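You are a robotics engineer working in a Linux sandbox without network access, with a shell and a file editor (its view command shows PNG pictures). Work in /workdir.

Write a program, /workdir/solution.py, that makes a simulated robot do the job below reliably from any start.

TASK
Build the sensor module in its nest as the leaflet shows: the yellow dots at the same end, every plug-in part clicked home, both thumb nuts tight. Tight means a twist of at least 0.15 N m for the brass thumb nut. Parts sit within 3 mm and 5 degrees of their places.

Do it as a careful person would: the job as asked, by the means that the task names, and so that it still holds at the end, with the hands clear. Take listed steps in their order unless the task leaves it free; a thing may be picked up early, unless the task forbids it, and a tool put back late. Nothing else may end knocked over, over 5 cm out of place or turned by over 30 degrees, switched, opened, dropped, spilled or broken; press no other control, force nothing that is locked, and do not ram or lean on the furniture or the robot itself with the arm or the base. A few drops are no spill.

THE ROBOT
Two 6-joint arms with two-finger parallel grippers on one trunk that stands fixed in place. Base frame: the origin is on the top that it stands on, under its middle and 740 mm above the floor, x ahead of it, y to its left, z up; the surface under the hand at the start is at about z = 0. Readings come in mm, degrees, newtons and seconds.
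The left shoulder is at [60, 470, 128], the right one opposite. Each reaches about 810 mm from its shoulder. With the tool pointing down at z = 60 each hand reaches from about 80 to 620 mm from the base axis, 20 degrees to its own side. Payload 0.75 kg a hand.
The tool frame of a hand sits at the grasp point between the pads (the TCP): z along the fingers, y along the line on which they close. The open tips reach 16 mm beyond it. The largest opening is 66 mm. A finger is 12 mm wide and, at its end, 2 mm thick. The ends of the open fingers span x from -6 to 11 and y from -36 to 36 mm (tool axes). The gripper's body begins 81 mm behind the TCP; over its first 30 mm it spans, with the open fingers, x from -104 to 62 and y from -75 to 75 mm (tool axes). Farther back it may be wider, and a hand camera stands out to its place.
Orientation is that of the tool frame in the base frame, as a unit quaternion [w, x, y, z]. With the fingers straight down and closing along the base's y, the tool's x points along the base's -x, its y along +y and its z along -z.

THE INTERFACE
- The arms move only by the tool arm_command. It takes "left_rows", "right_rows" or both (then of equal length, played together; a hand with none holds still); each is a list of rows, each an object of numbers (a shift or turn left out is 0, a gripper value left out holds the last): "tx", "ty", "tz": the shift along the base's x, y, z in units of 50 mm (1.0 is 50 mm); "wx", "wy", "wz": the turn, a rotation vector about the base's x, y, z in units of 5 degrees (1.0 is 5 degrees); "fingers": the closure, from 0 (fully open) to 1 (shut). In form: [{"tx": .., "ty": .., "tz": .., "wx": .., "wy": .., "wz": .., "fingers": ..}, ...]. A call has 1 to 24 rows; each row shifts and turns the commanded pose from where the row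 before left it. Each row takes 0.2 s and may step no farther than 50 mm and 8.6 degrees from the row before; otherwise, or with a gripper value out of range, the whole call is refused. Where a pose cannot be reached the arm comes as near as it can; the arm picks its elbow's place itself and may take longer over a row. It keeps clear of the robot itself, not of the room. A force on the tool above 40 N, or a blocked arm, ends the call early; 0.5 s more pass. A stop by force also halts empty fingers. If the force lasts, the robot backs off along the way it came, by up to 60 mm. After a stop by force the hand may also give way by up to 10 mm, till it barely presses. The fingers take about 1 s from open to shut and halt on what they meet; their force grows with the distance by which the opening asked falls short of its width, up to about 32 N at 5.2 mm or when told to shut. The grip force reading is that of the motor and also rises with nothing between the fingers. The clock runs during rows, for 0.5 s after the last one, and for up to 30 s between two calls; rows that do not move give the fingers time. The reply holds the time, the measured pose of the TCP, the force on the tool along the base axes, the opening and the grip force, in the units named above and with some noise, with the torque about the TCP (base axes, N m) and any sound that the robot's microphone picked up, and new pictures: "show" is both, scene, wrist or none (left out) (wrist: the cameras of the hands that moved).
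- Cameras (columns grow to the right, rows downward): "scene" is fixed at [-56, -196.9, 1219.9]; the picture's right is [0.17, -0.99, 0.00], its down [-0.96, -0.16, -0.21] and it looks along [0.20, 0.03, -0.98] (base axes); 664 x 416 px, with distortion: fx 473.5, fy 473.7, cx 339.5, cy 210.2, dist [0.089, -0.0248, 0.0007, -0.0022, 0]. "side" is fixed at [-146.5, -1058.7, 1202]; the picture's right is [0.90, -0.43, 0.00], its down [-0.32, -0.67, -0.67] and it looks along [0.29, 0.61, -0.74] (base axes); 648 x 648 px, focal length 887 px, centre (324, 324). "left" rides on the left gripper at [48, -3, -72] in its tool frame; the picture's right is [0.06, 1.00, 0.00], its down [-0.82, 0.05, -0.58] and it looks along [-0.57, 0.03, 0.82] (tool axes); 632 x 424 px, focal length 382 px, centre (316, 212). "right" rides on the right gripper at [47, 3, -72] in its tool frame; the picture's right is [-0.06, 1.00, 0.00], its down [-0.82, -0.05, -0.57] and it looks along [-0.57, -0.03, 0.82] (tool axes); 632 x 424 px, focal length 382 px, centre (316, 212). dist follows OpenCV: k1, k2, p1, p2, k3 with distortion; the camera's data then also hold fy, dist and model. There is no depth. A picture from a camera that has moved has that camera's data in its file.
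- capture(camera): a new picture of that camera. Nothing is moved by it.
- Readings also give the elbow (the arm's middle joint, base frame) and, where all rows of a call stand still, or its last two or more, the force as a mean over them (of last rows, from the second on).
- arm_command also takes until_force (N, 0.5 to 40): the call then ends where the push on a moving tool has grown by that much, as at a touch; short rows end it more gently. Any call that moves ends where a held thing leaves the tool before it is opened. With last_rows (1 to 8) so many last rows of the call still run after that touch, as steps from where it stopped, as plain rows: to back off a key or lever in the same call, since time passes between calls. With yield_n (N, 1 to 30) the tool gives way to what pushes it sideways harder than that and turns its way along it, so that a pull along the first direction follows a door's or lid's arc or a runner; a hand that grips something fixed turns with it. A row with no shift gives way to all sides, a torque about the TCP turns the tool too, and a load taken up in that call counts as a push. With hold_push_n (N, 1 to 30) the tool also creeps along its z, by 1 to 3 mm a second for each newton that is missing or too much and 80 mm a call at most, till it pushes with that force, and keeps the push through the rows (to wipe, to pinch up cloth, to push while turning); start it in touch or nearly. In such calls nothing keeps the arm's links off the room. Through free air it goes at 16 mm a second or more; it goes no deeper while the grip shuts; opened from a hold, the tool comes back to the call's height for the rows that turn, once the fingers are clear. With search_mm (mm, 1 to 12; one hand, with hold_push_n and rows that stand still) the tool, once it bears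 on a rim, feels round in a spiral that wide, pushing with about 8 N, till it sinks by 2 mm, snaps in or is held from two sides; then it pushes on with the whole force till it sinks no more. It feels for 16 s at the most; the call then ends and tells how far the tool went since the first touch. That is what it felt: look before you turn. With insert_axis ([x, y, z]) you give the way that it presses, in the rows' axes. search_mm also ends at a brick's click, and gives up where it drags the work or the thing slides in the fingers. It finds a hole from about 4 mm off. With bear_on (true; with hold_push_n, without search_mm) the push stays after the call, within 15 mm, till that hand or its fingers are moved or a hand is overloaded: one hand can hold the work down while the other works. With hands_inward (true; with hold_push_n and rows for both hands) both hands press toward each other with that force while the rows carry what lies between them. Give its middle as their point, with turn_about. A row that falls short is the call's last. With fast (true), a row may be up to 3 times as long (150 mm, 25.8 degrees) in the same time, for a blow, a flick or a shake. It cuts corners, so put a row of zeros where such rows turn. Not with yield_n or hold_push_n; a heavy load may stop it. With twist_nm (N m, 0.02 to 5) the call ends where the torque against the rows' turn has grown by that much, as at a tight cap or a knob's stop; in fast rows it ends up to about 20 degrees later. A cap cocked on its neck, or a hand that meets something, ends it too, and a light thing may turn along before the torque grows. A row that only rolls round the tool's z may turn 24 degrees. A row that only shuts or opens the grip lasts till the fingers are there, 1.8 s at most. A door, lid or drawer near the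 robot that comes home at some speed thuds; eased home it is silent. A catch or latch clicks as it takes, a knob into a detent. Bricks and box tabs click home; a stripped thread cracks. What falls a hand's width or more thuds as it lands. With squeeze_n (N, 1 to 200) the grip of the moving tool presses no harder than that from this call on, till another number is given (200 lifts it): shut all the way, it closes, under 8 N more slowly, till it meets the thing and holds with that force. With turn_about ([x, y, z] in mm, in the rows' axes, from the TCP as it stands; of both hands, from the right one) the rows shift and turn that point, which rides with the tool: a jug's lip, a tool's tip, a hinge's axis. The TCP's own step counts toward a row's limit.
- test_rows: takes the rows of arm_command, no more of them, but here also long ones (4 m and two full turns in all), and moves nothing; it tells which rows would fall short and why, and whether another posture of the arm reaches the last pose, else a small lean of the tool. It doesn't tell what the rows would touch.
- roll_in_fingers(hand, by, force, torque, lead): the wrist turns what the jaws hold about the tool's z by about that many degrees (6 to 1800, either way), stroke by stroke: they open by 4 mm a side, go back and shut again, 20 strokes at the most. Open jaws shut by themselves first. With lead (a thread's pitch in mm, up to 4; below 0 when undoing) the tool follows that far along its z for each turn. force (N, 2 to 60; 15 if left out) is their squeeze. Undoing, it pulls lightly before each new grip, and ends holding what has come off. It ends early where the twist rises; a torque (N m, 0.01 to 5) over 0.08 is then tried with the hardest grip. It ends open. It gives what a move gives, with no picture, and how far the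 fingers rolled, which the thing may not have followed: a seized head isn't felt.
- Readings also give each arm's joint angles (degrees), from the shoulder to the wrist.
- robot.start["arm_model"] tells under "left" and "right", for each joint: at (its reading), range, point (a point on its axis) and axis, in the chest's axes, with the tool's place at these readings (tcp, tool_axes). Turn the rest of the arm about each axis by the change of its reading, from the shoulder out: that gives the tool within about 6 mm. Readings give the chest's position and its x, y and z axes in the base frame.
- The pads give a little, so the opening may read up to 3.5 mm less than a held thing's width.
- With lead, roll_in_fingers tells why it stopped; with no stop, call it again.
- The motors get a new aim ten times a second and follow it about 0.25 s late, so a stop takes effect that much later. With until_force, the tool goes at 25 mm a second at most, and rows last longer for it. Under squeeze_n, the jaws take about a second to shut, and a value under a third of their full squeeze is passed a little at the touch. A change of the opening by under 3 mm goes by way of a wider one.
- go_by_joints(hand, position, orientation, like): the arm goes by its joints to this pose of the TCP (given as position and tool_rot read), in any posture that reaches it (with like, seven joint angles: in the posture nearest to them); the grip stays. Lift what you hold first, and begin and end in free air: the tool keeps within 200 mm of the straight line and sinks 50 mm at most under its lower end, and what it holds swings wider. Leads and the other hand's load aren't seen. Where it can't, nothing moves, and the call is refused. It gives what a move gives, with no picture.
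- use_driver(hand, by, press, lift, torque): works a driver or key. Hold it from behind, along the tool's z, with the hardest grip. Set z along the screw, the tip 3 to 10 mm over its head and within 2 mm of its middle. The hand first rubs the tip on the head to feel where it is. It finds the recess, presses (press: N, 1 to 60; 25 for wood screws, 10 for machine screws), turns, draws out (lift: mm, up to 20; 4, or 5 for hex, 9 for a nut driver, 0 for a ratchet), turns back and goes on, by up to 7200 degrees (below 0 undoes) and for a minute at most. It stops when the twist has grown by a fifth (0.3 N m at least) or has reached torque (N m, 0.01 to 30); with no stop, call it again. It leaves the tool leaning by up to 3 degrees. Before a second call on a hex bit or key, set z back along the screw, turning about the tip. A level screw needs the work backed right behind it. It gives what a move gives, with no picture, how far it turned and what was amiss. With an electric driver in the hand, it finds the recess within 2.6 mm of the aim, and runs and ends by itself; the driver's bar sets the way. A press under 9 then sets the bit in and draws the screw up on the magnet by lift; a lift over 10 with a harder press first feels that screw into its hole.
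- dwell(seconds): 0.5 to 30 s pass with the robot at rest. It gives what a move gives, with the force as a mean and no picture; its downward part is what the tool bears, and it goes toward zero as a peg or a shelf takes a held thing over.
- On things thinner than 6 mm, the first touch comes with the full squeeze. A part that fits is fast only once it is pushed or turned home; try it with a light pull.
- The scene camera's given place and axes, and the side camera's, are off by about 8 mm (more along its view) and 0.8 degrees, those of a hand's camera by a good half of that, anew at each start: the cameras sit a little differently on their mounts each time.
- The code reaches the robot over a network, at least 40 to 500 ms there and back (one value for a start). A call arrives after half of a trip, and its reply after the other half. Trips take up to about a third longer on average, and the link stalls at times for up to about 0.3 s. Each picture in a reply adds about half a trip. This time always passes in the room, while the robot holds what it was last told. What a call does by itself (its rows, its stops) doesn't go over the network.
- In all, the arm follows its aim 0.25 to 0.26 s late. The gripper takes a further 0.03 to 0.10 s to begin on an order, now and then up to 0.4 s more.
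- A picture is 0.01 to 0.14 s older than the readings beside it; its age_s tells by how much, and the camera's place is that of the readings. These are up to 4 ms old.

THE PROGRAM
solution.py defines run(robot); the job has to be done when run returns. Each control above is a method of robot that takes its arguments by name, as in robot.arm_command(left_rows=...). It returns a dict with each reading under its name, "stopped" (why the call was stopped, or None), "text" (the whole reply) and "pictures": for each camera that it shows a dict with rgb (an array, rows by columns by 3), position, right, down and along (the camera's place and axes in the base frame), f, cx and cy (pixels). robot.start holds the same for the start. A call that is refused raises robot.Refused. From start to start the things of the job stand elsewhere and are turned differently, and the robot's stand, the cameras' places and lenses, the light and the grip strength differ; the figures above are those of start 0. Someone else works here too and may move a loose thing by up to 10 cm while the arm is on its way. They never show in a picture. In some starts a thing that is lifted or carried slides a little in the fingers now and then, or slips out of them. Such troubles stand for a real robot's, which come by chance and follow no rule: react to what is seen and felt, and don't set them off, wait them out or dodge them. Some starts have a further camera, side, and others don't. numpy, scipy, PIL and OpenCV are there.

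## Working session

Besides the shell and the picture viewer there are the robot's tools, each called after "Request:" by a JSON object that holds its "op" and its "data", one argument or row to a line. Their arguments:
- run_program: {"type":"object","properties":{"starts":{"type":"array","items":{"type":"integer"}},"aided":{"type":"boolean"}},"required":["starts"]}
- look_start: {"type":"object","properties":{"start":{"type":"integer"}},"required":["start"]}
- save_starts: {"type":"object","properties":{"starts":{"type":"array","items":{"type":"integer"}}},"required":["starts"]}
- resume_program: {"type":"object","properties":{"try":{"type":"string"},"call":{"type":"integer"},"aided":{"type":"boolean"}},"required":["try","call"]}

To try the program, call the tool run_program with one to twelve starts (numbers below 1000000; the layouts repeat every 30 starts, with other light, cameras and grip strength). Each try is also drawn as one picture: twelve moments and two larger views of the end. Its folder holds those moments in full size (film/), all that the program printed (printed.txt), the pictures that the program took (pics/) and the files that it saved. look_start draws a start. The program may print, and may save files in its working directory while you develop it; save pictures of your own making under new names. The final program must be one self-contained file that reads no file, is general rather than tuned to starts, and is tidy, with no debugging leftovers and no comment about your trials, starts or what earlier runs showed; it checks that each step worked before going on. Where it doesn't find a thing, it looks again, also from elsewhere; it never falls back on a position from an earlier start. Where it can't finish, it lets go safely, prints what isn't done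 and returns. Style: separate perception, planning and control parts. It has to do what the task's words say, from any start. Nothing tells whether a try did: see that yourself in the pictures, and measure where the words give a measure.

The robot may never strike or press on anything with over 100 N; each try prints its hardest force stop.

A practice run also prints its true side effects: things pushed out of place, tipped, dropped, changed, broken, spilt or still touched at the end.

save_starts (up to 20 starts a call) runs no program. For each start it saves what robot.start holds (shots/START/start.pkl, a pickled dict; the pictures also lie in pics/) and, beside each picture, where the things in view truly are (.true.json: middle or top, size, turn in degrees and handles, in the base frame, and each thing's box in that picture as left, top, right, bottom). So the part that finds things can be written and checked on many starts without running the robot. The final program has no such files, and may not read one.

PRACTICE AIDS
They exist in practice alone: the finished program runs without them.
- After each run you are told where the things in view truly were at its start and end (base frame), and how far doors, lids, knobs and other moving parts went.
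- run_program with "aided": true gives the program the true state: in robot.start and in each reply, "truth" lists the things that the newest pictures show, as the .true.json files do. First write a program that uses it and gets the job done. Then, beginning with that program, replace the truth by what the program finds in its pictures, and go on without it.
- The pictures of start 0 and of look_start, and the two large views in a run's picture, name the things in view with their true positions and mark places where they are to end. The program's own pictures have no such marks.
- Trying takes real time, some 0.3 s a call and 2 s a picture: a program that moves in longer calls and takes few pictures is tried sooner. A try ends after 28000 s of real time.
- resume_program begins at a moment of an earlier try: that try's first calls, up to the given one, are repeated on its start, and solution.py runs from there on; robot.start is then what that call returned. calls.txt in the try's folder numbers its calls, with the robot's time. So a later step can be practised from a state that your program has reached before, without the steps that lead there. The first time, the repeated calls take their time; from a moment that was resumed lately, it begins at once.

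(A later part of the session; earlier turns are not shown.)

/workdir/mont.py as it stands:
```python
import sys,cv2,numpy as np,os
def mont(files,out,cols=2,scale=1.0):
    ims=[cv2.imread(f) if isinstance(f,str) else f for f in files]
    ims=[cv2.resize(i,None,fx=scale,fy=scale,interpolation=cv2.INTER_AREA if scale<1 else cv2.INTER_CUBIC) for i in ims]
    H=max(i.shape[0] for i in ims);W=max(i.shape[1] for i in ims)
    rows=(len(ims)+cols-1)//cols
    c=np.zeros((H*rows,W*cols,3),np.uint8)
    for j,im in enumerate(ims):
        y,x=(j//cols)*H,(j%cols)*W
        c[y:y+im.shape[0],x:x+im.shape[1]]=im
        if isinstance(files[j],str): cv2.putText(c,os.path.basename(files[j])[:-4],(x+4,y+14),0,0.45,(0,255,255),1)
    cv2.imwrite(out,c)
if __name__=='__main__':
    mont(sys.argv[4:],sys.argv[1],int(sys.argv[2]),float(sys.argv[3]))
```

```bash
cd /workdir && ls runs/047_start60/pics | grep png | tr '\n' ' '; sed -n 40,90p runs/047_start60/calls.txt | cut -c1-150
```

```text
000_left.png 000_right.png 000_scene.png 000_side.png 008_left.png 009_left.png 010_left.png 012_left.png 013_left.png 014_left.png 016_left.png 020_right.png 021_right.png 022_right.png 024_right.png 025_right.png 026_right.png 028_right.png 029_right.png 031_right.png 032_right.png 036_left.png 037_left.png 039_left.png 043_right.png 044_right.png 049_right.png 051_right.png 052_right.png 058_right.png 061_right.png 062_right.png 064_right.png 070_right.png 071_right.png 074_right.png 080_right.png 083_right.png 084_right.png 085_right.png 086_right.png 088_right.png 089_right.png 091_right.png 095_right.png 097_right.png 098_right.png 104_right.png 106_right.png 107_right.png 108_right.png 113_right.png 114_right.png 115_right.png 121_right.png 123_right.png 124_right.png 126_right.png 131_right.png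 132_right.png 134_right.png 139_right.png 141_right.png 143_right.png 144_right.png 149_right.png 151_right.png 152_right.png 157_right.png 159_right.png 161_right.png 162_right.png 163_right.png 164_right.png 167_right.png 169_right.png 170_right.png 175_right.png 177_right.png 178_right.png 180_right.png 181_right.png 182_right.png 183_right.png 184_right.png 185_right.png 187_right.png 40 113.7 s arm_command
41 115.0 s arm_command
42 116.8 s arm_command
43 118.1 s arm_command
44 119.8 s arm_command
45 123.7 s arm_command
46 129.9 s arm_command
47 131.7 s arm_command
48 132.9 s arm_command
49 134.1 s arm_command
50 135.4 s arm_command
51 137.1 s arm_command
52 139.1 s arm_command
53 145.4 s arm_command
54 148.4 s arm_command
55 149.8 s arm_command
56 151.0 s arm_command
57 152.3 s arm_command
58 153.5 s arm_command
59 155.4 s arm_command
60 156.6 s arm_command
61 158.3 s arm_command
62 162.2 s arm_command
63 164.0 s arm_command
64 168.2 s arm_command
65 174.8 s arm_command
66 177.5 s arm_command
67 181.5 s arm_command
68 183.2 s arm_command
69 184.5 s arm_command
70 185.8 s arm_command
71 187.6 s arm_command
72 189.6 s arm_command
73 194.2 s arm_command
74 195.8 s arm_command
75 197.2 s arm_command
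76 198.5 s arm_command
77 199.7 s arm_command
78 201.4 s arm_command
79 202.7 s arm_command
80 204.4 s arm_command
81 208.6 s arm_command
82 212.2 s arm_command
83 213.7 s arm_command
84 215.1 s arm_command
85 216.3 s arm_command
86 218.3 s arm_command
87 220.3 s arm_command
88 225.2 s arm_command
89 226.6 s arm_command
90 227.9 s arm_command
```

```bash
cd /workdir/runs/047_start60; python ../../mont.py /tmp/m.png 3 0.8 pics/058_right.png pics/061_right.png pics/062_right.png pics/070_right.png pics/071_right.png pics/074_right.png pics/080_right.png pics/083_right.png pics/084_right.png 2>&1 | tail -3
```

```text
(no output)
```

View /tmp/m.png

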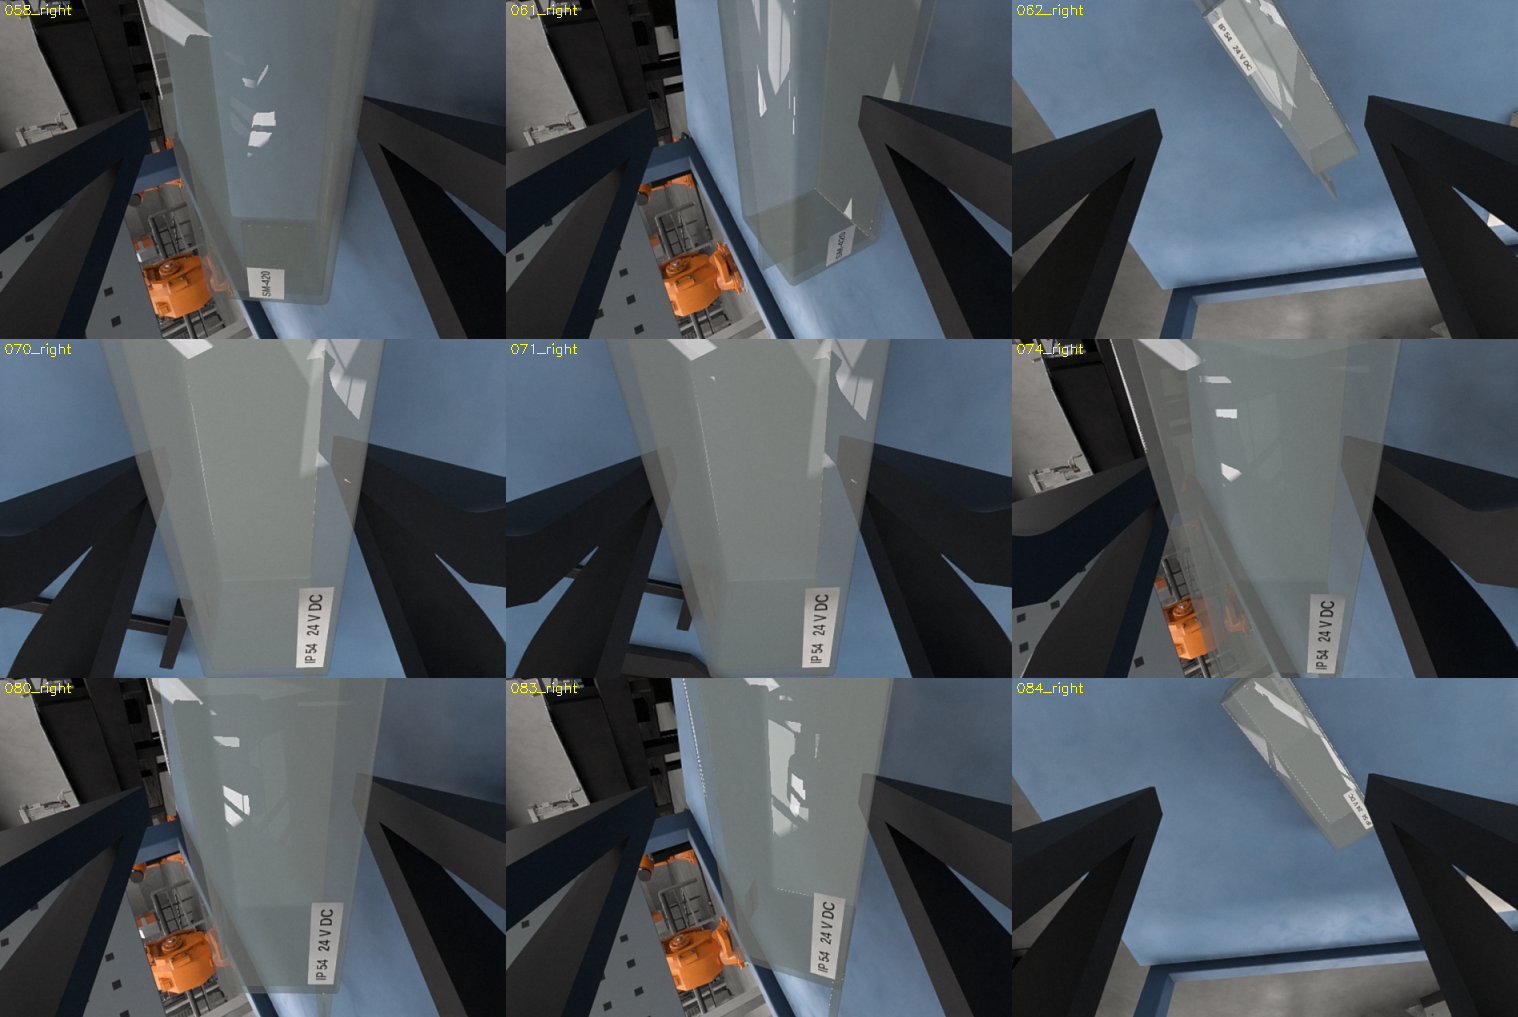

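```bash
cd /workdir && grep -n "^PAD\|PAD *=\|TIP *=\|TIP," src/*.py | head; cat src/f1_look.py; sed -n 150,204p src/c5_parts.py; cat src/c6_bench.py
```

```text
src/c2_hand.py:5:OPEN, TIP = 66.0, 16.0
src/c2_hand.py:7:PAD = np.array([sum(TIP_SPAN) / 2, 0, TIP - 4.9])
# =============================================================================
# Control: moving over the bench and looking at it
# =============================================================================

# the camera's distance from the waist, its bearing (outward is positive), its height and the tool's lean
PARKED = (210, 25, 380, -10)
SWEEP = ((150, 40, 380, -16), (250, 22, 385, -12), (250, -8, 385, -12), (150, -22, 380, -16),
         (270, -38, 380, -12), (290, -66, 375, -12), (150, -85, 380, -16))


def stance(arm, radius, bearing, height, lean):
    shoulder = arm.kinematics.shoulder
    bearing *= np.sign(shoulder[1])
    rotation = tool_down(bearing, lean)
    eye = shoulder * [1, 1, 0] + radius * turn(Z * bearing)[:, 0] + height * Z
    return arm.solve(pose(eye - rotation @ arm.given_mount[:3, 3], rotation))


class Mover:
    """Leads one arm at a time over the bench while the other waits out of the way."""

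    def __init__(self, robot):
        self.robot = robot
        self.arms = [Arm(robot, side) for side in ("left", "right")]
        self.arms[0].partner, self.arms[1].partner = self.arms[::-1]
        self.bench = Bench(self.arms)
        self.active = None

    def terrain(self, *without):
        return Terrain(self.bench.without(*without), self.bench.clutter)

    def use(self, arm):
        """Makes this the working arm."""
        if self.active is not None and self.active is not arm:
            self.fly(self.active, stance(self.active, *PARKED))
        self.active = arm

    def fly(self, arm, joints, then=(), terrain=None, carried=NOTHING, **options):
        """Lifts the hand and takes it by a free way to a raised posture, and on from there."""
        arm.regain()
        raised = overhead(arm.kinematics, arm.tool, carried)
        path = [raised] * 2 if arm.kinematics.forward(raised)[2, 3] > arm.tool[2, 3] + 3 else []
        path += route(arm.kinematics, raised, joints, terrain or self.terrain(), carried)
        arm.travel(path + list(then), **options)

    def hover(self, arm, tool, carried=NOTHING, **options):
        """Brings the hand down to a pose from straight above it."""
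        self.use(arm)
        above = overhead(arm.kinematics, tool, carried, 15.0)
        self.fly(arm, above, [above, arm.solve(tool)], carried=carried, **options)

    def look_at(self, target, distance, arms=None, spin=None):
        """A picture of a place by the first of the arms that can look at it, or None."""
        terrain = self.terrain()
        arms = arms or sorted(self.arms, key=lambda arm: norm(target - arm.kinematics.shoulder) - 120 * (arm is self.active))
        for arm in arms:
            joints = viewpoint(arm, np.asarray(target, float), distance, terrain, spin)
            if joints is not None:
                self.use(arm)
                self.fly(arm, joints, terrain=terrain, opening=OPEN, rest=1, look=True)
                return arm.shot()
        return None

    def sweep(self, arm, more=0):
        """Pictures of an arm's side of the bench from high above."""
        shots = []
        self.use(arm)
        self.fly(arm, stance(arm, *PARKED), opening=OPEN)
        for radius, bearing, height, lean in SWEEP:
            arm.travel([stance(arm, radius, bearing + more, height, lean)], rest=1, look=True)
            shots.append(arm.shot())
        return shots

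    def find_nest(self):
        """Sweeps the bench till the nest shows; returns all pictures, the nest's fit and the picture that gave it."""
        shots = []
        for more in (0, 12, -12):
            for arm in self.arms:
                shots += self.sweep(arm, more)
                calibrate_camera(arm, shots[-len(SWEEP):])
            views = [shot.view() for shot in shots]
            fit, view = find_large("nest", views)
            if fit.support > 0.3:
                return shots, fit, shots[views.index(view)]
        raise LookupError("the nest isn't to be seen")

    def survey(self):
        """Gets to know the cameras, the joints' zeros and where everything lies."""
        for arm in self.arms:
            arm.anchor()
            arm.travel([stance(arm, *PARKED)])
        shots, fit, shot = self.find_nest()
        calibration = Calibration(self.arms)
        calibration.add(shot, fit)
        calibration.solve()
        self.calibrate(calibration, shots)
        views = [shot.view() for shot in shots]
        for kind in ("tray", "board", "cover"):
            self.bench.note_large(kind, views)
        self.bench.note_ground(views)
        self.bench.note_parts(views)

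    def calibrate(self, calibration, shots):
        """Adds views of the nest, with the wrists turned this way and that."""
        def take_in(shot):
            view, nest = shot.view(), Thing("nest", calibration.nest)
            if angle_between(view.eye - nest.middle, Z) < 48 and coverage(view, nest) > 0.5:
                fit = locate(view, nest, reach=90)
                if fit.support > 0.45:
                    calibration.add(shot, fit)
                    calibration.solve()

        for shot in shots:
            take_in(shot)
        for arm in self.arms[::-1]:
            near_end = np.sign((arm.kinematics.shoulder - calibration.nest[:3, 3]) @ calibration.nest[:3, 0])
            for along, distance, spin in ((40, 330, 0), (0, 300, 90), (50, 290, -90)):
                with contextlib.suppress(Setback):
                    shot = self.look_at(apply(calibration.nest, (near_end * along, 0, 20)), distance, [arm], spin=spin)
                    if shot is not None:
                        take_in(shot)
                        shots.append(shot)
        for arm in self.arms:
            arm.kinematics.limits += arm.offsets[:, None]
        self.bench.fixtures.append(Thing("plate", calibration.nest))
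        self.bench.built.append(Thing("housing", calibration.nest))

    def inspect(self, thing):
        """Looks at a loose thing from near by; returns it as it is found there, or None."""
        shot = self.look_at(thing.middle, 330 if thing.kind in LARGE else 230)
        self.bench.loose.remove(thing)
        if shot is None:
            return None
        view = shot.view()
        if thing.kind in LARGE:
            found = relocate(view, thing, self.bench.things)
            self.bench.loose += [found] if found else []
        for other in self.bench.large:
            if other.kind in ("tray", "mast") and other.distance(thing.middle)[0] < 40:
                fit = fit_thing(view, other, (4, 4, 0.3, 0.1, 0.1, 2), self.bench.things, reaches=(16, 8, 4))
                other.frame = levelled(fit.frame) if fit.support > 0.3 else other.frame
        self.bench.note_parts([view])
        same = [other for other in self.bench.of_kind(thing.kind) if norm(other.middle - thing.middle) < 25]
        taken = any(other.distance(thing.middle)[0] < 3 for other in self.bench.loose)
        if not same and not taken and thing.kind not in LARGE:
            fit = fit_thing(view, thing, LEANING, self.bench.things)
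            same = [thing.at(fit.frame)] if fit.support > 0.45 else []
            self.bench.loose += same
        if same and thing.kind not in LARGE:
            self.bench.note_clutter(view, thing.middle)
        return min(same, key=lambda other: norm(other.middle - thing.middle), default=None)

    def look_around(self, kind, place):
        """Looks for a thing that has left a place; tells whether one more of its kind is known now."""
        known, views = len(self.bench.of_kind(kind)), []
        for spin in (0, 90, -90):
            shot = self.look_at(place * [1, 1, 0], 390, spin=spin)
            if shot is not None:
                views.append(shot.view())
                if kind in LARGE:
                    self.bench.note_large(kind, views)
                self.bench.note_parts(views[-1:])
            if len(self.bench.of_kind(kind)) > known:
                return True
        return False

    def look_everywhere(self, more):
        """Forgets the loose things and finds them anew, also close to the arms' bases and the mast."""
        views = []
        for arm in sorted(self.arms, key=lambda arm: arm is not self.active):
            base = arm.kinematics.shoulder * [1, 1, 0]
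            nooks = [base * [1, 0.15, 0], *(base + 120 * turn(Z * (bearing + more))[:, 0] for bearing in (-70, 0, 70))]
            shots = self.sweep(arm, more) + [self.look_at(nook, 330, [arm]) for nook in nooks]
            views += [shot.view() for shot in shots if shot is not None]
        self.bench.loose = self.bench.of_kind("tray")
        for kind in ("tray", "board", "cover"):
            if self.bench.built_in(kind) is None:
                self.bench.note_large(kind, views)
        self.bench.note_parts(views)

    def find(self, kind, awkward=()):
        """A loose thing of a kind, freshly seen from near by; those at awkward places are left for last."""
        def reluctance(thing):
            return thing.doubt + min(thing.seen_from, 1000) / 2000 + sum(norm(thing.middle - place) < 15 for place in awkward)

        for more in (8, -8, None):
            for _ in range(6):
                if not self.bench.of_kind(kind):
                    break
                thing = min(self.bench.of_kind(kind), key=reluctance)
                found = self.inspect(thing)
                if found is not None:
                    return found
                self.look_around(kind, thing.middle)
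            if more is not None:
                self.look_everywhere(more)
        raise LookupError(f"no {kind} is to be seen")
def grounded(view, thing, frame):
    """A pose moved along the line of sight, so far that the part doesn't sink below where it rests now."""
    sight, sunk = thing.middle - view.eye, thing.corners[:, 2].min() - thing.at(frame).corners[:, 2].min()
    return shifted(frame, sight * max(sunk, 0) / sight[2])


def identify(view, blob, others, tries=10):
    """The part that a blob most likely is, in its likeliest pose."""
    options = sorted((guess for kind in KINDS_OF_COLOUR[blob.colour] for guess in guesses(view, blob, kind)),
                     key=lambda guess: guess[0] + 0.3 * guess[1])
    others = overlapping(view, options[0][2], others, 30)
    pixels = surroundings(view, blob.place, norm(options[0][2].solid.high - options[0][2].solid.low) / 2 + 1)

    def judged(guess, rarity):
        fit = fit_thing(view, guess, RESTING, others, reaches=(6, 4))
        doubt = unlikeness(view, guess.at(fit.frame), others, pixels) + 0.08 * (1 - fit.support) + 0.01 * rarity
        return Thing(guess.kind, fit.frame, doubt, blob.range)

    results = []
    for miss, rarity, guess in options[:tries]:
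        if miss < 2 * options[0][0] + 1.5:
            results.append(judged(guess, rarity))
            results += [judged(leaning, rarity) for leaning in propped(view, results[-1], others)]
    thing = min(results, key=lambda thing: thing.doubt)
    if thing.kind == "nut" and thing.frame[2, 2] > 0.9:
        thing.frame = which_way_up(view, thing)
    return thing


def refit(view, thing, others):
    """A part's exact pose in a near view: resting as it was, or leaning if the picture says so."""
    flat = fit_thing(view, thing, RESTING, others, reaches=(18, 9, 5, 4))
    leaning = fit_thing(view, thing.at(flat.frame), LEANING, others, reaches=(10, 6, 4))
    if leaning.support < flat.support + 0.04 or angle_between(leaning.frame[2, :3], flat.frame[2, :3]) < 3:
        return flat
    return replace(leaning, frame=grounded(view, thing, leaning.frame))


def toppled(thing):
    return thing.solid in (ON_SIDE, ON_BACK)


def attitudes(cover):
    """The cover at its place: upright, on either side and on its back."""
    place = flat_pose(*cover.middle[:2], 0, heading(cover.frame[:3, 0]))
    return [Thing("cover", place @ flat_pose(0, 0, 0, yaw), solid=solid)
            for solid, yaw in ((None, 0), (ON_SIDE, 0), (ON_SIDE, 180), (ON_BACK, 0))]


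def relocate(view, thing, others):
    """The board or the cover as a near view shows it, or None."""
    options, spread = (attitudes(thing), RESTING) if thing.kind == "cover" else ([thing], (8, 8, 5, 4, 4, 5))
    fits = [(locate(view, option, others, 40, spread), option) for option in options]
    fit, option = max(fits, key=lambda pair: pair[0].support - 0.05 * toppled(pair[1]))
    return option.at(fit.frame) if fit.support > 0.35 else None
# =============================================================================
# Perception: what is known of the bench
# =============================================================================

class Bench:
    """The fixtures, the loose things and those that are built in already."""

    def __init__(self, arms):
        self.shoulders = [arm.kinematics.shoulder * [1, 1, 0] for arm in arms]
        self.fixtures = [Thing("mast", np.eye(4))] + [Thing("arm base", pose(place)) for place in self.shoulders]
        self.loose, self.built = [], []
        self.bare = self.clutter = None

    @property
    def things(self):
        return self.fixtures + self.built + self.loose

    @property
    def large(self):
        return self.fixtures + self.built + [thing for thing in self.loose if thing.kind in LARGE]

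    def without(self, *some):
        return [thing for thing in self.things if not any(thing is other for other in some)]

    def of_kind(self, kind):
        return [thing for thing in self.loose if thing.kind == kind]

    def built_in(self, kind):
        return next((thing for thing in self.built if thing.kind == kind), None)

    def note_large(self, kind, views):
        """Takes in a large thing, if the views show it."""
        known = [thing for thing in self.large if thing.kind != kind]
        spread = (15, 15, 8, 8, 8, 5) if kind == "board" else (15, 15, 2, 0.5, 0.5, 5)
        fit, _ = find_large(kind, views, known, spread)
        if fit.support > 0.3:
            found = Thing(kind, fit.frame if kind == "board" else levelled(fit.frame))
            self.loose = [thing for thing in self.loose if thing.kind != kind] + [found]

    def note_ground(self, views):
        """Finds the leaflet, the bare parts of the bench and dark things that have no model."""
        ground = Mosaic(views, 0)
        leaflet = find_leaflet(ground, self.large)
        self.fixtures += [leaflet] if leaflet else []
        self.bare = ground.share["bench"] > 0.6
        dark = ground.share["dark"] > 0.7
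        for thing in self.large:
            dark[ground.under(thing, 30)] = False
        self.clutter = 16 * ndimage.binary_opening(dark, np.ones((2, 2))).astype(np.uint8)

    def note_clutter(self, view, place):
        """Adds the dark things without a model that a near view shows round a place."""
        ground = Mosaic([view], 5)
        dark = (ground.share["dark"] > 0.5) & (np.linalg.norm(ground.points - place, axis=2) < 55)
        for (things, margin), way in itertools.product(((self.things, 1), (self.large, 7)), RING[::4]):
            dark[dark] = cast(things, view.eye, ground.points[dark] + margin * way - view.eye)[3] < 0
        self.clutter[ndimage.binary_opening(dark, np.ones((2, 2)))] = 16

    def note_parts(self, views):
        """Takes in the small parts that the views show, unless they are known from a better view or are mere details."""
        order = list(KINDS_OF_COLOUR)
        sightings = [(view, blob) for view in views for blob in find_blobs(view, self.large)
                     if min(norm(blob.place - place) for place in self.shoulders) < 700]
        for view, blob in sorted(sightings, key=lambda pair: (order.index(pair[1].colour), pair[1].range)):
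            sight = view.eye + np.outer(view.depth(blob.place) + np.arange(-24, 25, 4), view.rays(blob.pixels.mean(0)))
            near = [thing for thing in self.loose if thing.kind not in LARGE and thing.distance(sight).min() < 6]
            stale = [thing for thing in near
                     if thing.kind in KINDS_OF_COLOUR[blob.colour] and blob.range < 0.8 * thing.seen_from]
            if len(stale) < len(near) and not stale:
                continue
            thing = identify(view, blob, self.without(*stale))
            if thing.doubt < 0.45:
                self.loose = [other for other in self.loose if other not in stale] + [thing]
        detailed = self.of_kind("board") + self.of_kind("cover")
        self.loose = [thing for thing in self.loose
                      if thing.kind in LARGE or not any(other.covers(thing.middle) for other in detailed)]
```

```bash
cd /workdir && for s in 61 63 115 116; do echo == $s; grep -E "SUPPORTS|TRUE|TURN|inspected|cover:|TOPPLED|DROPPED|Stopped|=====" runs/047_start$s/log.txt | cut -c1-170 | head -40; done 2>&1; ls runs | grep 047
```

```text
== 61
  SUPPORTS [0.56, 0.36, 0.46, 0.39]
  inspected cover ('[ 323.5 -476.5    0.4] tilt0.3 yaw91.6', 0.0) was [ 323. -477.   28.] v001_inspect_cover.jpg
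  TRUE [330.0, -478.0, 28.0] tilt 0 yaw -88.0 [0.0, 55.0]
  TURN ('right', 0, np.int64(10)) [ 323.3 -476.6    0. ] tilt0.0 yaw-100.0 joints [-10.  34.  98.  10. 109.  93.] cpu0.3
  SUPPORTS [0.4, 0.4, 0.5, 0.42]
  inspected cover ('[ 336.1 -475.1    1.4] tilt2.4 yaw78.6', 0.0) was [ 323. -477.   28.] v004_inspect_cover.jpg
  TRUE [342.0, -478.0, 29.0] tilt 90 yaw 78.0 [0.0, 58.0]
  TURN ('right', 0, np.int64(10)) [ 335.  -475.4    0. ] tilt0.0 yaw140.0 joints [-41.  12. 141.  66.  71. -57.] cpu0.1
TOPPLED
===== cover t157 cpu16 real221 rss305
  SUPPORTS [0.37, 0.44, 0.36, 0.51]
  inspected cover ('[ 324.9 -482.5   -2.5] tilt0.4 yaw142.5', 0.0) was [ 335. -475.   29.] v007_inspect_cover.jpg
  TRUE [330.0, -483.0, 28.0] tilt 180 yaw -37.0 [0.0, 55.0]
  TURN ('right', 0, np.int64(10)) [ 325.  -482.3    0. ] tilt0.0 yaw140.0 joints [-44.  12. 142.  64.  72. -58.] cpu0.1
  SUPPORTS [0.44, 0.62, 0.42, 0.39]
  inspected cover ('[ 318.3 -492.7   -4.5] tilt1.1 yaw138.2', 0.0) was [ 325. -482.   28.] v010_inspect_cover.jpg
  TRUE [323.0, -494.0, 31.0] tilt 90 yaw -42.0 [-1.0, 63.0]
  TURN ('right', 0, np.int64(0)) [ 318.7 -492.4    0. ] tilt0.0 yaw-100.0 joints [ -8.  34.  98.   2. 110.  92.] cpu0.4
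  SUPPORTS [0.37, 0.42, 0.34, 0.29]
  inspected cover ('[ 327.4 -494.6    1.6] tilt1.8 yaw-95.5', 0.0) was [ 319. -492.   29.] v013_inspect_cover.jpg
  TRUE [335.0, -496.0, 29.0] tilt 90 yaw 86.0 [0.0, 58.0]
  SUPPORTS [0.41, 0.63, 0.57, 0.36]
  inspected cover ('[ 329.2 -495.9   -2.6] tilt0.9 yaw-94.4', 0.0) was [ 329. -501.   25.] v016_inspect_cover.jpg
  TRUE [336.0, -496.0, 29.0] tilt 90 yaw 86.0 [0.0, 58.0]
  TURN ('right', 0, np.int64(0)) [ 329.2 -496.3    0. ] tilt0.0 yaw160.0 joints [-44.  15. 136.  56.  77. 118.] cpu0.1
  SUPPORTS [0.39, 0.5, 0.5, 0.38]
  inspected cover ('[ 322.2 -487.9   -3.1] tilt0.9 yaw-20.4', 0.0) was [ 329. -496.   29.] v019_inspect_cover.jpg
  TRUE [330.0, -489.0, 29.0] tilt 90 yaw -20.0 [0.0, 58.0]
  TURN ('right', 0, np.int64(10)) [ 322.6 -488.3    0. ] tilt0.0 yaw140.0 joints [-45.  12. 142.  63.  73. -58.] cpu0.1
  SUPPORTS [0.42, 0.53, 0.4, 0.5]
  inspected cover ('[ 303.2 -502.    -3.2] tilt3.5 yaw141.1', 0.0) was [ 323. -488.   29.] v022_inspect_cover.jpg
  TRUE [310.0, -502.0, 28.0] tilt 180 yaw 141.0 [0.0, 55.0]
  TURN ('right', 0, np.int64(0)) [ 304.8 -501.3    0. ] tilt0.0 yaw-120.0 joints [-17.  31. 103.  12. 107.  99.] cpu0.2
  SUPPORTS [0.44, 0.43, 0.41, 0.52]
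  inspected cover ('[ 306.8 -502.6    1.8] tilt1.1 yaw140.7', 0.0) was [ 307. -505.   29.] v024_inspect_cover.jpg
  TRUE [311.0, -502.0, 28.0] tilt 180 yaw 141.0 [0.0, 55.0]
  TURN ('right', 0, np.int64(0)) [ 306.8 -503.1    0. ] tilt0.0 yaw-120.0 joints [-18.  31. 103.  11. 107.  99.] cpu0.1
  SUPPORTS [0.44, 0.54, 0.45, 0.42]
  inspected cover ('[ 321.  -508.     2.6] tilt2.1 yaw-119.9', 0.0) was [ 307. -503.   28.] v027_inspect_cover.jpg
  TRUE [326.0, -512.0, 29.0] tilt 90 yaw -120.0 [0.0, 58.0]
== 63
  SUPPORTS [0.64, 0.46, 0.5, 0.48]
  inspected cover ('[ 341.7 -293.4   -0.2] tilt0.1 yaw95.9', 0.0) was [ 342. -293.   28.] v001_inspect_cover.jpg
  TRUE [340.0, -293.0, 28.0] tilt 0 yaw 96.0 [0.0, 55.0]
  TURN ('right', 0, np.int64(0)) [ 341.6 -293.5    0. ] tilt0.0 yaw-120.0 joints [ 11.  35.  97.  36. 101. 120.] cpu0.1
TOPPLED
===== cover t119 cpu15 real155 rss305
  SUPPORTS [0.41, 0.38, 0.55, 0.39]
  inspected cover ('[ 347.5 -296.9    0.8] tilt2.0 yaw59.6', 0.0) was [ 342. -293.   28.] v004_inspect_cover.jpg
  TRUE [347.0, -299.0, 29.0] tilt 90 yaw -121.0 [0.0, 58.0]
  TURN ('right', 0, np.int64(0)) [ 346.5 -297.     0. ] tilt0.0 yaw40.0 joints [ 61.  23. 118. -57.  80.  54.] cpu0.1
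  SUPPORTS [0.49, 0.65, 0.48, 0.51]
  inspected cover ('[ 344.1 -300.2   -1.3] tilt0.9 yaw40.2', 0.0) was [ 347. -297.   29.] v007_inspect_cover.jpg
  TRUE [345.0, -300.0, 29.0] tilt 90 yaw -140.0 [0.0, 58.0]
  TURN ('right', 0, np.int64(0)) [ 344.2 -299.8    0. ] tilt0.0 yaw40.0 joints [ 61.  23. 119. -57.  80.  55.] cpu0.1
  SUPPORTS [0.46, 0.65, 0.49, 0.46]
  inspected cover ('[ 332.2 -282.3   -4.7] tilt1.7 yaw39.5', 0.0) was [ 344. -300.   29.] v010_inspect_cover.jpg
  TRUE [331.0, -283.0, 29.0] tilt 90 yaw -141.0 [0.0, 58.0]
  TURN ('right', 0, np.int64(10)) [ 332.4 -283.2    0. ] tilt0.0 yaw-100.0 joints [ 15.  36.  93.  33. 105. 113.] cpu0.0
  SUPPORTS [0.4, 0.5, 0.45, 0.39]
  inspected cover ('[ 344.9 -279.3   -0.1] tilt2.8 yaw-111.9', 0.0) was [ 332. -283.   29.] v013_inspect_cover.jpg
  TRUE [345.0, -281.0, 29.0] tilt 90 yaw 67.0 [0.0, 58.0]
  TURN ('right', 0, np.int64(0)) [ 343.6 -279.9    0. ] tilt0.0 yaw80.0 joints [ 65.  11. 143. -90.  59.  60.] cpu0.1
  SUPPORTS [0.44, 0.58, 0.39, 0.44]
  inspected cover ('[ 349.1 -279.5    0.9] tilt2.0 yaw81.0', 0.0) was [ 344. -280.   29.] v016_inspect_cover.jpg
  TRUE [348.0, -278.0, 29.0] tilt 90 yaw -99.0 [0.0, 58.0]
  SUPPORTS [0.45, 0.61, 0.4, 0.46]
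  inspected cover ('[ 349.7 -279.1   -0.7] tilt0.9 yaw81.1', 0.0) was [ 348. -279.   30.] v017_inspect_cover.jpg
  TRUE [348.0, -278.0, 29.0] tilt 90 yaw -99.0 [0.0, 58.0]
  SUPPORTS [0.46, 0.61, 0.4, 0.46]
  inspected cover ('[ 349.7 -279.3   -0.7] tilt0.9 yaw81.1', 0.0) was [ 349. -279.   28.] v018_inspect_cover.jpg
  TRUE [348.0, -278.0, 29.0] tilt 90 yaw -99.0 [0.0, 58.0]
  SUPPORTS [0.45, 0.6, 0.4, 0.46]
  inspected cover ('[ 350.  -279.1   -0.7] tilt0.9 yaw81.1', 0.0) was [ 349. -279.   28.] v019_inspect_cover.jpg
  TRUE [348.0, -278.0, 29.0] tilt 90 yaw -99.0 [0.0, 58.0]
== 115
  SUPPORTS [0.58, 0.47, 0.47, 0.44]
  inspected cover ('[ 500.3 -392.6    0.9] tilt0.5 yaw157.6', 0.0) was [ 500. -392.   28.] v001_inspect_cover.jpg
  TRUE [502.0, -398.0, 28.0] tilt 0 yaw 157.0 [0.0, 55.0]
  TURN ('right', 0, np.int64(0)) [ 500.2 -392.4    0. ] tilt0.0 yaw40.0 joints [ 34.  28. 110. -74.  66.  43.] cpu0.1
  SUPPORTS [0.5, 0.53, 0.66, 0.44]
  inspected cover ('[ 490.7 -378.7   -3.2] tilt1.8 yaw-140.1', 0.0) was [ 500. -392.   28.] v004_inspect_cover.jpg
  TRUE [492.0, -386.0, 29.0] tilt 90 yaw 39.0 [0.0, 58.0]
  TURN ('right', 0, np.int64(0)) [ 490.8 -379.6    0. ] tilt0.0 yaw40.0 joints [ 36.  28. 110. -73.  67.  44.] cpu0.2
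TOPPLED
===== cover t131 cpu16 real193 rss304
  SUPPORTS [0.45, 0.51, 0.45, 0.53]
  inspected cover ('[ 474.4 -360.9   -3.7] tilt1.9 yaw40.5', 0.0) was [ 491. -380.   29.] v007_inspect_cover.jpg
  TRUE [477.0, -366.0, 28.0] tilt 180 yaw 40.0 [0.0, 55.0]
  TURN ('right', 0, np.int64(0)) [ 474.9 -361.7    0. ] tilt0.0 yaw-160.0 joints [ -8.  39.  87.  52.  93. 135.] cpu0.1
  SUPPORTS [0.41, 0.5, 0.42, 0.38]
  inspected cover ('[ 482.4 -375.6    6.5] tilt3.4 yaw-159.0', 0.0) was [ 475. -362.   28.] v010_inspect_cover.jpg
  TRUE [484.0, -382.0, 29.0] tilt 90 yaw -160.0 [0.0, 58.0]
  TURN ('right', 0, np.int64(0)) [ 481.7 -374.1    0. ] tilt0.0 yaw40.0 joints [  38.   26.  113.  -72.   68. -135.] cpu0.2
  SUPPORTS [0.46, 0.33, 0.33, 0.52]
  inspected cover None was [ 479. -381.   29.] v013_inspect_cover.jpg
  TRUE [495.0, -413.0, 28.0] tilt 180 yaw -164.0 [0.0, 55.0]
  SUPPORTS [0.38, 0.5, 0.37, 0.54]
  inspected cover ('[ 492.9 -406.3    0.3] tilt0.4 yaw17.2', 0.0) was [ 493. -406.   28.] v014_inspect_cover.jpg
  TRUE [495.0, -413.0, 28.0] tilt 180 yaw -164.0 [0.0, 55.0]
  TURN ('right', 0, np.int64(0)) [ 493.  -406.5    0. ] tilt0.0 yaw40.0 joints [ 33.  26. 114. -76.  65.  45.] cpu0.1
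  SUPPORTS [0.45, 0.57, 0.5, 0.32]
  inspected cover None was [ 493. -406.   28.] v017_inspect_cover.jpg
  TRUE [479.0, -391.0, 29.0] tilt 90 yaw -140.0 [0.0, 58.0]
  SUPPORTS [0.33, 0.54, 0.44, 0.34]
  inspected cover ('[ 476.5 -385.3    0.4] tilt0.2 yaw40.9', 0.0) was [ 476. -384.   28.] v018_inspect_cover.jpg
  TRUE [479.0, -391.0, 29.0] tilt 90 yaw -140.0 [0.0, 58.0]
  TURN ('right', 0, np.int64(0)) [ 476.4 -385.4    0. ] tilt0.0 yaw40.0 joints [ 37.  26. 114. -73.  67.  46.] cpu0.1
  SUPPORTS [0.49, 0.63, 0.52, 0.51]
  inspected cover ('[ 477.7 -389.     0.4] tilt0.6 yaw39.6', 0.0) was [ 476. -385.   29.] v021_inspect_cover.jpg
  TRUE [480.0, -394.0, 29.0] tilt 90 yaw -141.0 [0.0, 58.0]
  TURN ('right', 0, np.int64(0)) [ 477.7 -388.8    0. ] tilt0.0 yaw40.0 joints [ 36.  26. 114. -74.  67.  46.] cpu0.1
  SUPPORTS [0.46, 0.58, 0.54, 0.42]
  inspected cover ('[ 467.5 -371.1   -2.4] tilt1.6 yaw39.6', 0.0) was [ 478. -389.   29.] v024_inspect_cover.jpg
  TRUE [469.0, -378.0, 29.0] tilt 90 yaw -141.0 [0.0, 58.0]
  TURN ('right', 0, np.int64(0)) [ 467.5 -372.     0. ] tilt0.0 yaw40.0 joints [ 39.  26. 114. -71.  69.  46.] cpu0.1
== 116
  SUPPORTS [0.57, 0.46, 0.4, 0.37]
  inspected cover ('[ 512.1 -341.4    1. ] tilt0.5 yaw135.9', 0.0) was [ 515. -341.   28.] v001_inspect_cover.jpg
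  TRUE [515.0, -345.0, 28.0] tilt 0 yaw 136.0 [0.0, 55.0]
DROPPED
===== cover t98 cpu15 real132 rss304
  SUPPORTS [0.06, 0.38, 0.57, 0.4]
  inspected cover None was [ 511. -343.   28.] v004_inspect_cover.jpg
  TRUE [485.0, -359.0, 29.0] tilt 90 yaw 165.0 [0.0, 58.0]
  SUPPORTS [0.36, 0.43, 0.55, 0.33]
  inspected cover ('[ 483.9 -356.4    1. ] tilt0.1 yaw-15.6', 0.0) was [ 487. -358.   28.] v005_inspect_cover.jpg
  TRUE [485.0, -359.0, 29.0] tilt 90 yaw 165.0 [0.0, 58.0]
  TURN ('right', 0, np.int64(0)) [ 483.9 -356.4    0. ] tilt0.0 yaw60.0 joints [ 38.  21. 123. -90.  55.  48.] cpu0.1
  SUPPORTS [0.35, 0.55, 0.35, 0.27]
  inspected cover None was [ 484. -356.   29.] v008_inspect_cover.jpg
  TRUE [455.0, -343.0, 29.0] tilt 90 yaw -117.0 [0.0, 58.0]
  SUPPORTS [0.24, 0.27, 0.33, 0.18]
  inspected cover None was [ 433. -384.   28.] v009_inspect_cover.jpg
  TRUE [455.0, -343.0, 29.0] tilt 90 yaw -117.0 [0.0, 58.0]
  SUPPORTS [0.47, 0.65, 0.44, 0.5]
  inspected cover ('[ 451.9 -340.1   -0.4] tilt0.4 yaw62.8', 0.0) was [ 454. -338.   28.] v010_inspect_cover.jpg
  TRUE [455.0, -343.0, 29.0] tilt 90 yaw -117.0 [0.0, 58.0]
  TURN ('right', 0, np.int64(0)) [ 451.8 -340.3    0. ] tilt0.0 yaw40.0 joints [ 44.  27. 111. -68.  72.  46.] cpu0.1
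  SUPPORTS [0.48, 0.62, 0.52, 0.48]
  inspected cover ('[ 450.1 -345.8   -0.9] tilt0.4 yaw40.4', 0.0) was [ 452. -340.   29.] v013_inspect_cover.jpg
  TRUE [454.0, -349.0, 29.0] tilt 90 yaw -139.0 [0.0, 58.0]
  TURN ('right', 0, np.int64(0)) [ 450.3 -345.8    0. ] tilt0.0 yaw0.0 joints [ 38.  43.  80. -45. 101.  48.] cpu0.1
  SUPPORTS [0.44, 0.46, 0.44, 0.53]
  inspected cover None was [ 451. -345.   29.] v016_inspect_cover.jpg
  TRUE [433.0, -328.0, 28.0] tilt 180 yaw -137.0 [0.0, 55.0]
  SUPPORTS [0.24, 0.25, 0.3, 0.25]
  inspected cover None was [ 469. -286.   28.] v017_inspect_cover.jpg
  TRUE [433.0, -328.0, 28.0] tilt 180 yaw -137.0 [0.0, 55.0]
  SUPPORTS [0.37, 0.38, 0.38, 0.36]
  inspected cover ('[ 468.6 -288.    -0.5] tilt1.5 yaw42.9', 0.0) was [ 468. -289.   28.] v018_inspect_cover.jpg
  TRUE [433.0, -328.0, 28.0] tilt 180 yaw -137.0 [0.0, 55.0]
  SUPPORTS [0.36, 0.38, 0.38, 0.36]
  inspected cover ('[ 468.6 -287.6   -0.5] tilt1.6 yaw43.0', 0.0) was [ 469. -288.   27.] v019_inspect_cover.jpg
  TRUE [433.0, -328.0, 28.0] tilt 180 yaw -137.0 [0.0, 55.0]
  SUPPORTS [0.37, 0.38, 0.39, 0.37]
  inspected cover ('[ 468.7 -288.    -0.5] tilt1.5 yaw43.1', 0.0) was [ 469. -288.   27.] v020_inspect_cover.jpg
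047_start115
047_start116
047_start60
047_start61
047_start62
047_start63
047_start64
047_start65
```

```bash
cd /workdir && cat dev/off.py; cat dev/t94.py | head -40; sed -n 1,40p src/c2_hand.py; sed -n 40,125p src/c3_layout.py
```

```text
from lib import *
import os,re,json
_c=os.getcwd();os.chdir('/tmp');exec(open('/workdir/dev/harness.py').read());os.chdir(_c)
def job(run,n=None):
    ck=sorted(int(f[3:-4]) for f in os.listdir(f'/workdir/runs/{run}') if f.startswith('ck_'));return Un(open(f'/workdir/runs/{run}/ck_{n or ck[-1]}.pkl','rb')).load()
def shots(run,m):
    "call number -> Shot"
    W={int(a):float(b) for a,b in re.findall(r'^#(\d+) .*? w ([\d.]+) F',open(f'/workdir/runs/{run}/log.txt').read(),re.M)};out={}
    for f in sorted(glob.glob(f'/workdir/runs/{run}/pics/*_left.json')+glob.glob(f'/workdir/runs/{run}/pics/*_right.json')):
        n,side=os.path.basename(f)[:-5].split('_');n=int(n);out[n]=(f,side,W.get(n,66))
    return out
def load(m,entry):
    f,side,w=entry;p=json.load(open(f));p=p.get('camera',p);a=m.arms[side=='right'];p['rgb']=cv2.imread(f[:-5]+'.png')[...,::-1].copy()
    for k,al in (('f','focal'),): 
        if k not in p: p[k]=p[al]
    return Shot(a,p,a.kinematics.solve(camera_frame(p)@inverse(a.given_mount),-5),w)
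def _ss(s,d): s.__dict__.update(d);s.solid=d.get('solid') or SHAPES[s.kind]
Thing.__setstate__=_ss
from off import *
def sup(view,cover,others):
    return [round(locate(view,o,others,40,RESTING).support,2) for o in attitudes(cover)]
part=int(sys.argv[1])
if part==0:
  for run,ck,n0,truth in (('045_start115','046_start115',414,(482,-369,149)),('045_start116','046_start116',360,(545,-320,125))):
    m=job(ck);cover=m.bench.of_kind('cover')[0];others=m.bench.without(cover)
    for f in sorted(glob.glob(f'/workdir/runs/{run}/pics/*_right.json')):
        n=int(os.path.basename(f)[:3])
        if n<n0: continue
        sh=load(m,(f,'right',66));v=sh.view()
        if v.eye[2]<250 or not v.sees(v.project(np.array([[*truth[:2],28]])),30)[0]: continue
        fit,_=find_large('cover',[v],[o for o in m.bench.large if o.kind!='cover'],(15,15,2,.5,.5,5))
        c=Thing('cover',levelled(fit.frame))
        print(run,n,round(fit.support,2),fmt(c.frame),sup(v,c,others),flush=True)
else:
  logs=sorted(glob.glob('/workdir/runs/03[0146]*/log.txt')+glob.glob('/workdir/runs/046*/log.txt'))
  for L in logs:
    run=L.split('/')[-2];txt=open(L).read().splitlines();ck=n=None
    for l in txt:
        if l.startswith('CHECKPOINT'): ck=int(l.split()[1])
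        if l.startswith('#'): n=int(l[1:].split()[0]);side='left' if l.split()[3]=='l' else 'right'
        if 'inspected cover' in l:
            try:
                m=job(run,ck);o=pickle.load(open(f'/workdir/runs/{run}/shots/{n}.pkl','rb'));p=o['pictures'][side];p['rgb']=cv2.imdecode(p['rgb'],1)
                a=m.arms[side=='right'];a.take(o);v=Shot(a,p,a.reading,66).view();cover=m.bench.of_kind('cover')[0]
                print(run,n,sup(v,cover,m.bench.without(cover)),flush=True)
            except Exception as e: print(run,'err',repr(e)[:60])
            break
# =============================================================================
# Perception: the fingers in the hand camera's picture
# =============================================================================

OPEN, TIP = 66.0, 16.0
TIP_SPAN = (-1.05, 8.75)
PAD = np.array([sum(TIP_SPAN) / 2, 0, TIP - 4.9])


def finger_corners(width, side, back):
    """The corners of a finger's cross section, `back` mm behind its tip, in the tool frame."""
    far, near = TIP_SPAN[0] - 0.366 * back, TIP_SPAN[1] + 0.2 * back
    inner, outer = width / 2 - 0.12 + 0.102 * back, width / 2 + 2.02 + 0.437 * back
    return np.array([[x, side * y, TIP - back] for x in (far, near) for y in (inner, outer)])


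def finger_outline(view, frame, width):
    points, tangents = [], []
    for side in (1, -1):
        tip, base = finger_corners(width, side, 0), finger_corners(width, side, 50)
        for begin, end, shares in ((base[0], tip[0], np.linspace(0, 0.97, 36)),
                                   (tip[0], tip[2], np.linspace(0.15, 0.85, 10)),
                                   (tip[3], base[3], np.linspace(0.03, 0.7, 30))):
            points.append(begin + shares[:, None] * (end - begin))
            tangents.append(np.tile(side * unit(end - begin), (len(shares), 1)))
    points, tangents = np.concatenate(points), np.concatenate(tangents)
    pixels = view.project(apply(frame, points))
    normals = image_normals(view, apply(frame, points), tangents @ frame[:3, :3].T)
    keep = view.sees(pixels, 6)
    steps = np.tile(contrast(np.array(BENCH, float), np.array(FINGER, float)) * [1, 0.3, 0.3, 0.3], (keep.sum(), 1))
    return Outline(points[keep], pixels[keep], normals[keep], steps, np.zeros(keep.sum(), bool), None)


def fit_mount(shot, place):
    """The camera's true pose in the tool frame, from the fingers' outline and a guess at its place there."""
    view = shot.view_from(pose(place, shot.arm.given_mount[:3, :3]))
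    fit = align(view, lambda at, _: finger_outline(view, at, shot.width), np.eye(4), (4, 3, 4, 0.3, 0.3, 0.3),
                pose(view.eye), (40, 20, 8, 4))
    fit.frame = inverse(fit.frame) @ view.frame
    return fit
        self.share = {name: (share / total).astype(np.float32) for name, share in self.share.items()}
        self.seen = total > 1e-3

    def under(self, thing, margin):
        local = apply(inverse(thing.frame), self.points)[..., :2]
        return ((local > thing.solid.low[:2] - margin) & (local < thing.solid.high[:2] + margin)).all(-1)

    def rectangles(self, inside, outside, length, width, yaws=range(0, 180, 5), open_behind=False):
        """The likeliest places and turns of a rectangle of one look on a ground of another, the best first."""
        reach = int((np.hypot(length, width) / 2 + 24) / self.CELL)
        grid = np.stack(np.meshgrid(*[np.arange(-reach, reach + 1) * self.CELL] * 2, indexing="ij"), -1)
        scores = []
        for yaw in yaws:
            local = grid @ turn(Z * yaw)[:2, :2]
            beyond = (np.abs(local) - [length / 2, width / 2]).max(-1)
            core, ring = beyond < 0, (beyond > 2) & (beyond < 24) & ~(open_behind & (local[..., 0] > 0))
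            scores.append(sum(cv2.filter2D(share, -1, (kernel / kernel.sum()).astype(np.float32), borderType=0)
                              for share, kernel in ((inside, core), (outside, ring))))
        best = np.max(scores, 0)
        while best.max() > 0.5:
            cell = np.unravel_index(best.argmax(), best.shape)
            yield flat_pose(*self.points[cell][:2], 0, yaws[np.argmax([score[cell] for score in scores])])
            best[np.linalg.norm(self.points - self.points[cell], axis=2) < length / 2] = -np.inf


def coverage(view, thing):
    """How much of a thing's top the view has in sight, weighted by its size in the picture."""
    solid = thing.solid
    grid = np.stack(np.meshgrid(*np.linspace(solid.low, solid.high, 9).T[:2], solid.high[2]), -1).reshape(-1, 3)
    points = apply(thing.frame, grid)
    depth = view.depth(points)
    return float((view.sees(view.project(points)) * (depth > 20) / np.maximum(depth, 250)).mean() * view.focal)


def locate(view, thing, others=(), reach=70, spread=(15, 15, 15, 5, 5, 5), turns=range(-8, 9, 2)):
    """Fits a thing whose place in the picture is only roughly known."""
    others = overlapping(view, thing, others)
    frame = search(view, outline(view, thing, others, 7), reach, turns) @ thing.frame
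    return fit_thing(view, thing.at(frame), spread, others, reaches=(14, 8, 5, 4))


# kind: height at which it is looked for, its colours, the size of that patch, the turns that it may have
LARGE = {"nest": (12, ("light",), 350, 100, (0, 180)), "tray": (8, ("dark",), 209, 219, (0, 90, 180, 270)),
         "board": (4, ("green",), 180, 46, (0, 180)), "cover": (30, ("clear",), 230, 66, (0,))}


def find_large(kind, views, known=(), spread=(15, 15, 15, 5, 5, 5)):
    """The best fit of a large thing and the view that gave it, leaving out the places of known things."""
    height, colours, length, width, turns = LARGE[kind]
    mosaic = Mosaic(views, height)
    inside = sum(mosaic.share[name] for name in colours)
    for other in known:
        inside[mosaic.under(other, 5)] = 0
    best = Fit(np.eye(4)), None
    for place in itertools.islice(mosaic.rectangles(inside, mosaic.share["bench"] - inside, length, width), 3):
        for yaw in turns:
            thing = Thing(kind, place @ flat_pose(0, 0, 0, yaw) @ pose(-SHAPES[kind].middle * [1, 1, 0]))
            view = max(views, key=lambda view: coverage(view, thing))
            fit = locate(view, thing, known, 45, spread)
            if fit.count > 100 and fit.support > best[0].support:
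                best = fit, view
        if best[0].support > 0.55:
            break
    return best


def find_leaflet(ground, known):
    """The leaflet, by the light patch that its foot makes on the bench."""
    light = ground.share["light"] * (ground.share["bench"] < 0.1)
    for other in known:
        light[ground.under(other, 15)] = 0
    places = ground.rectangles(light, ground.share["bench"] - light, 180, 420, range(-45, 46, 3), open_behind=True)
    place = next(places, None)
    return None if place is None else Thing("leaflet", place @ pose(-92 * X))
```

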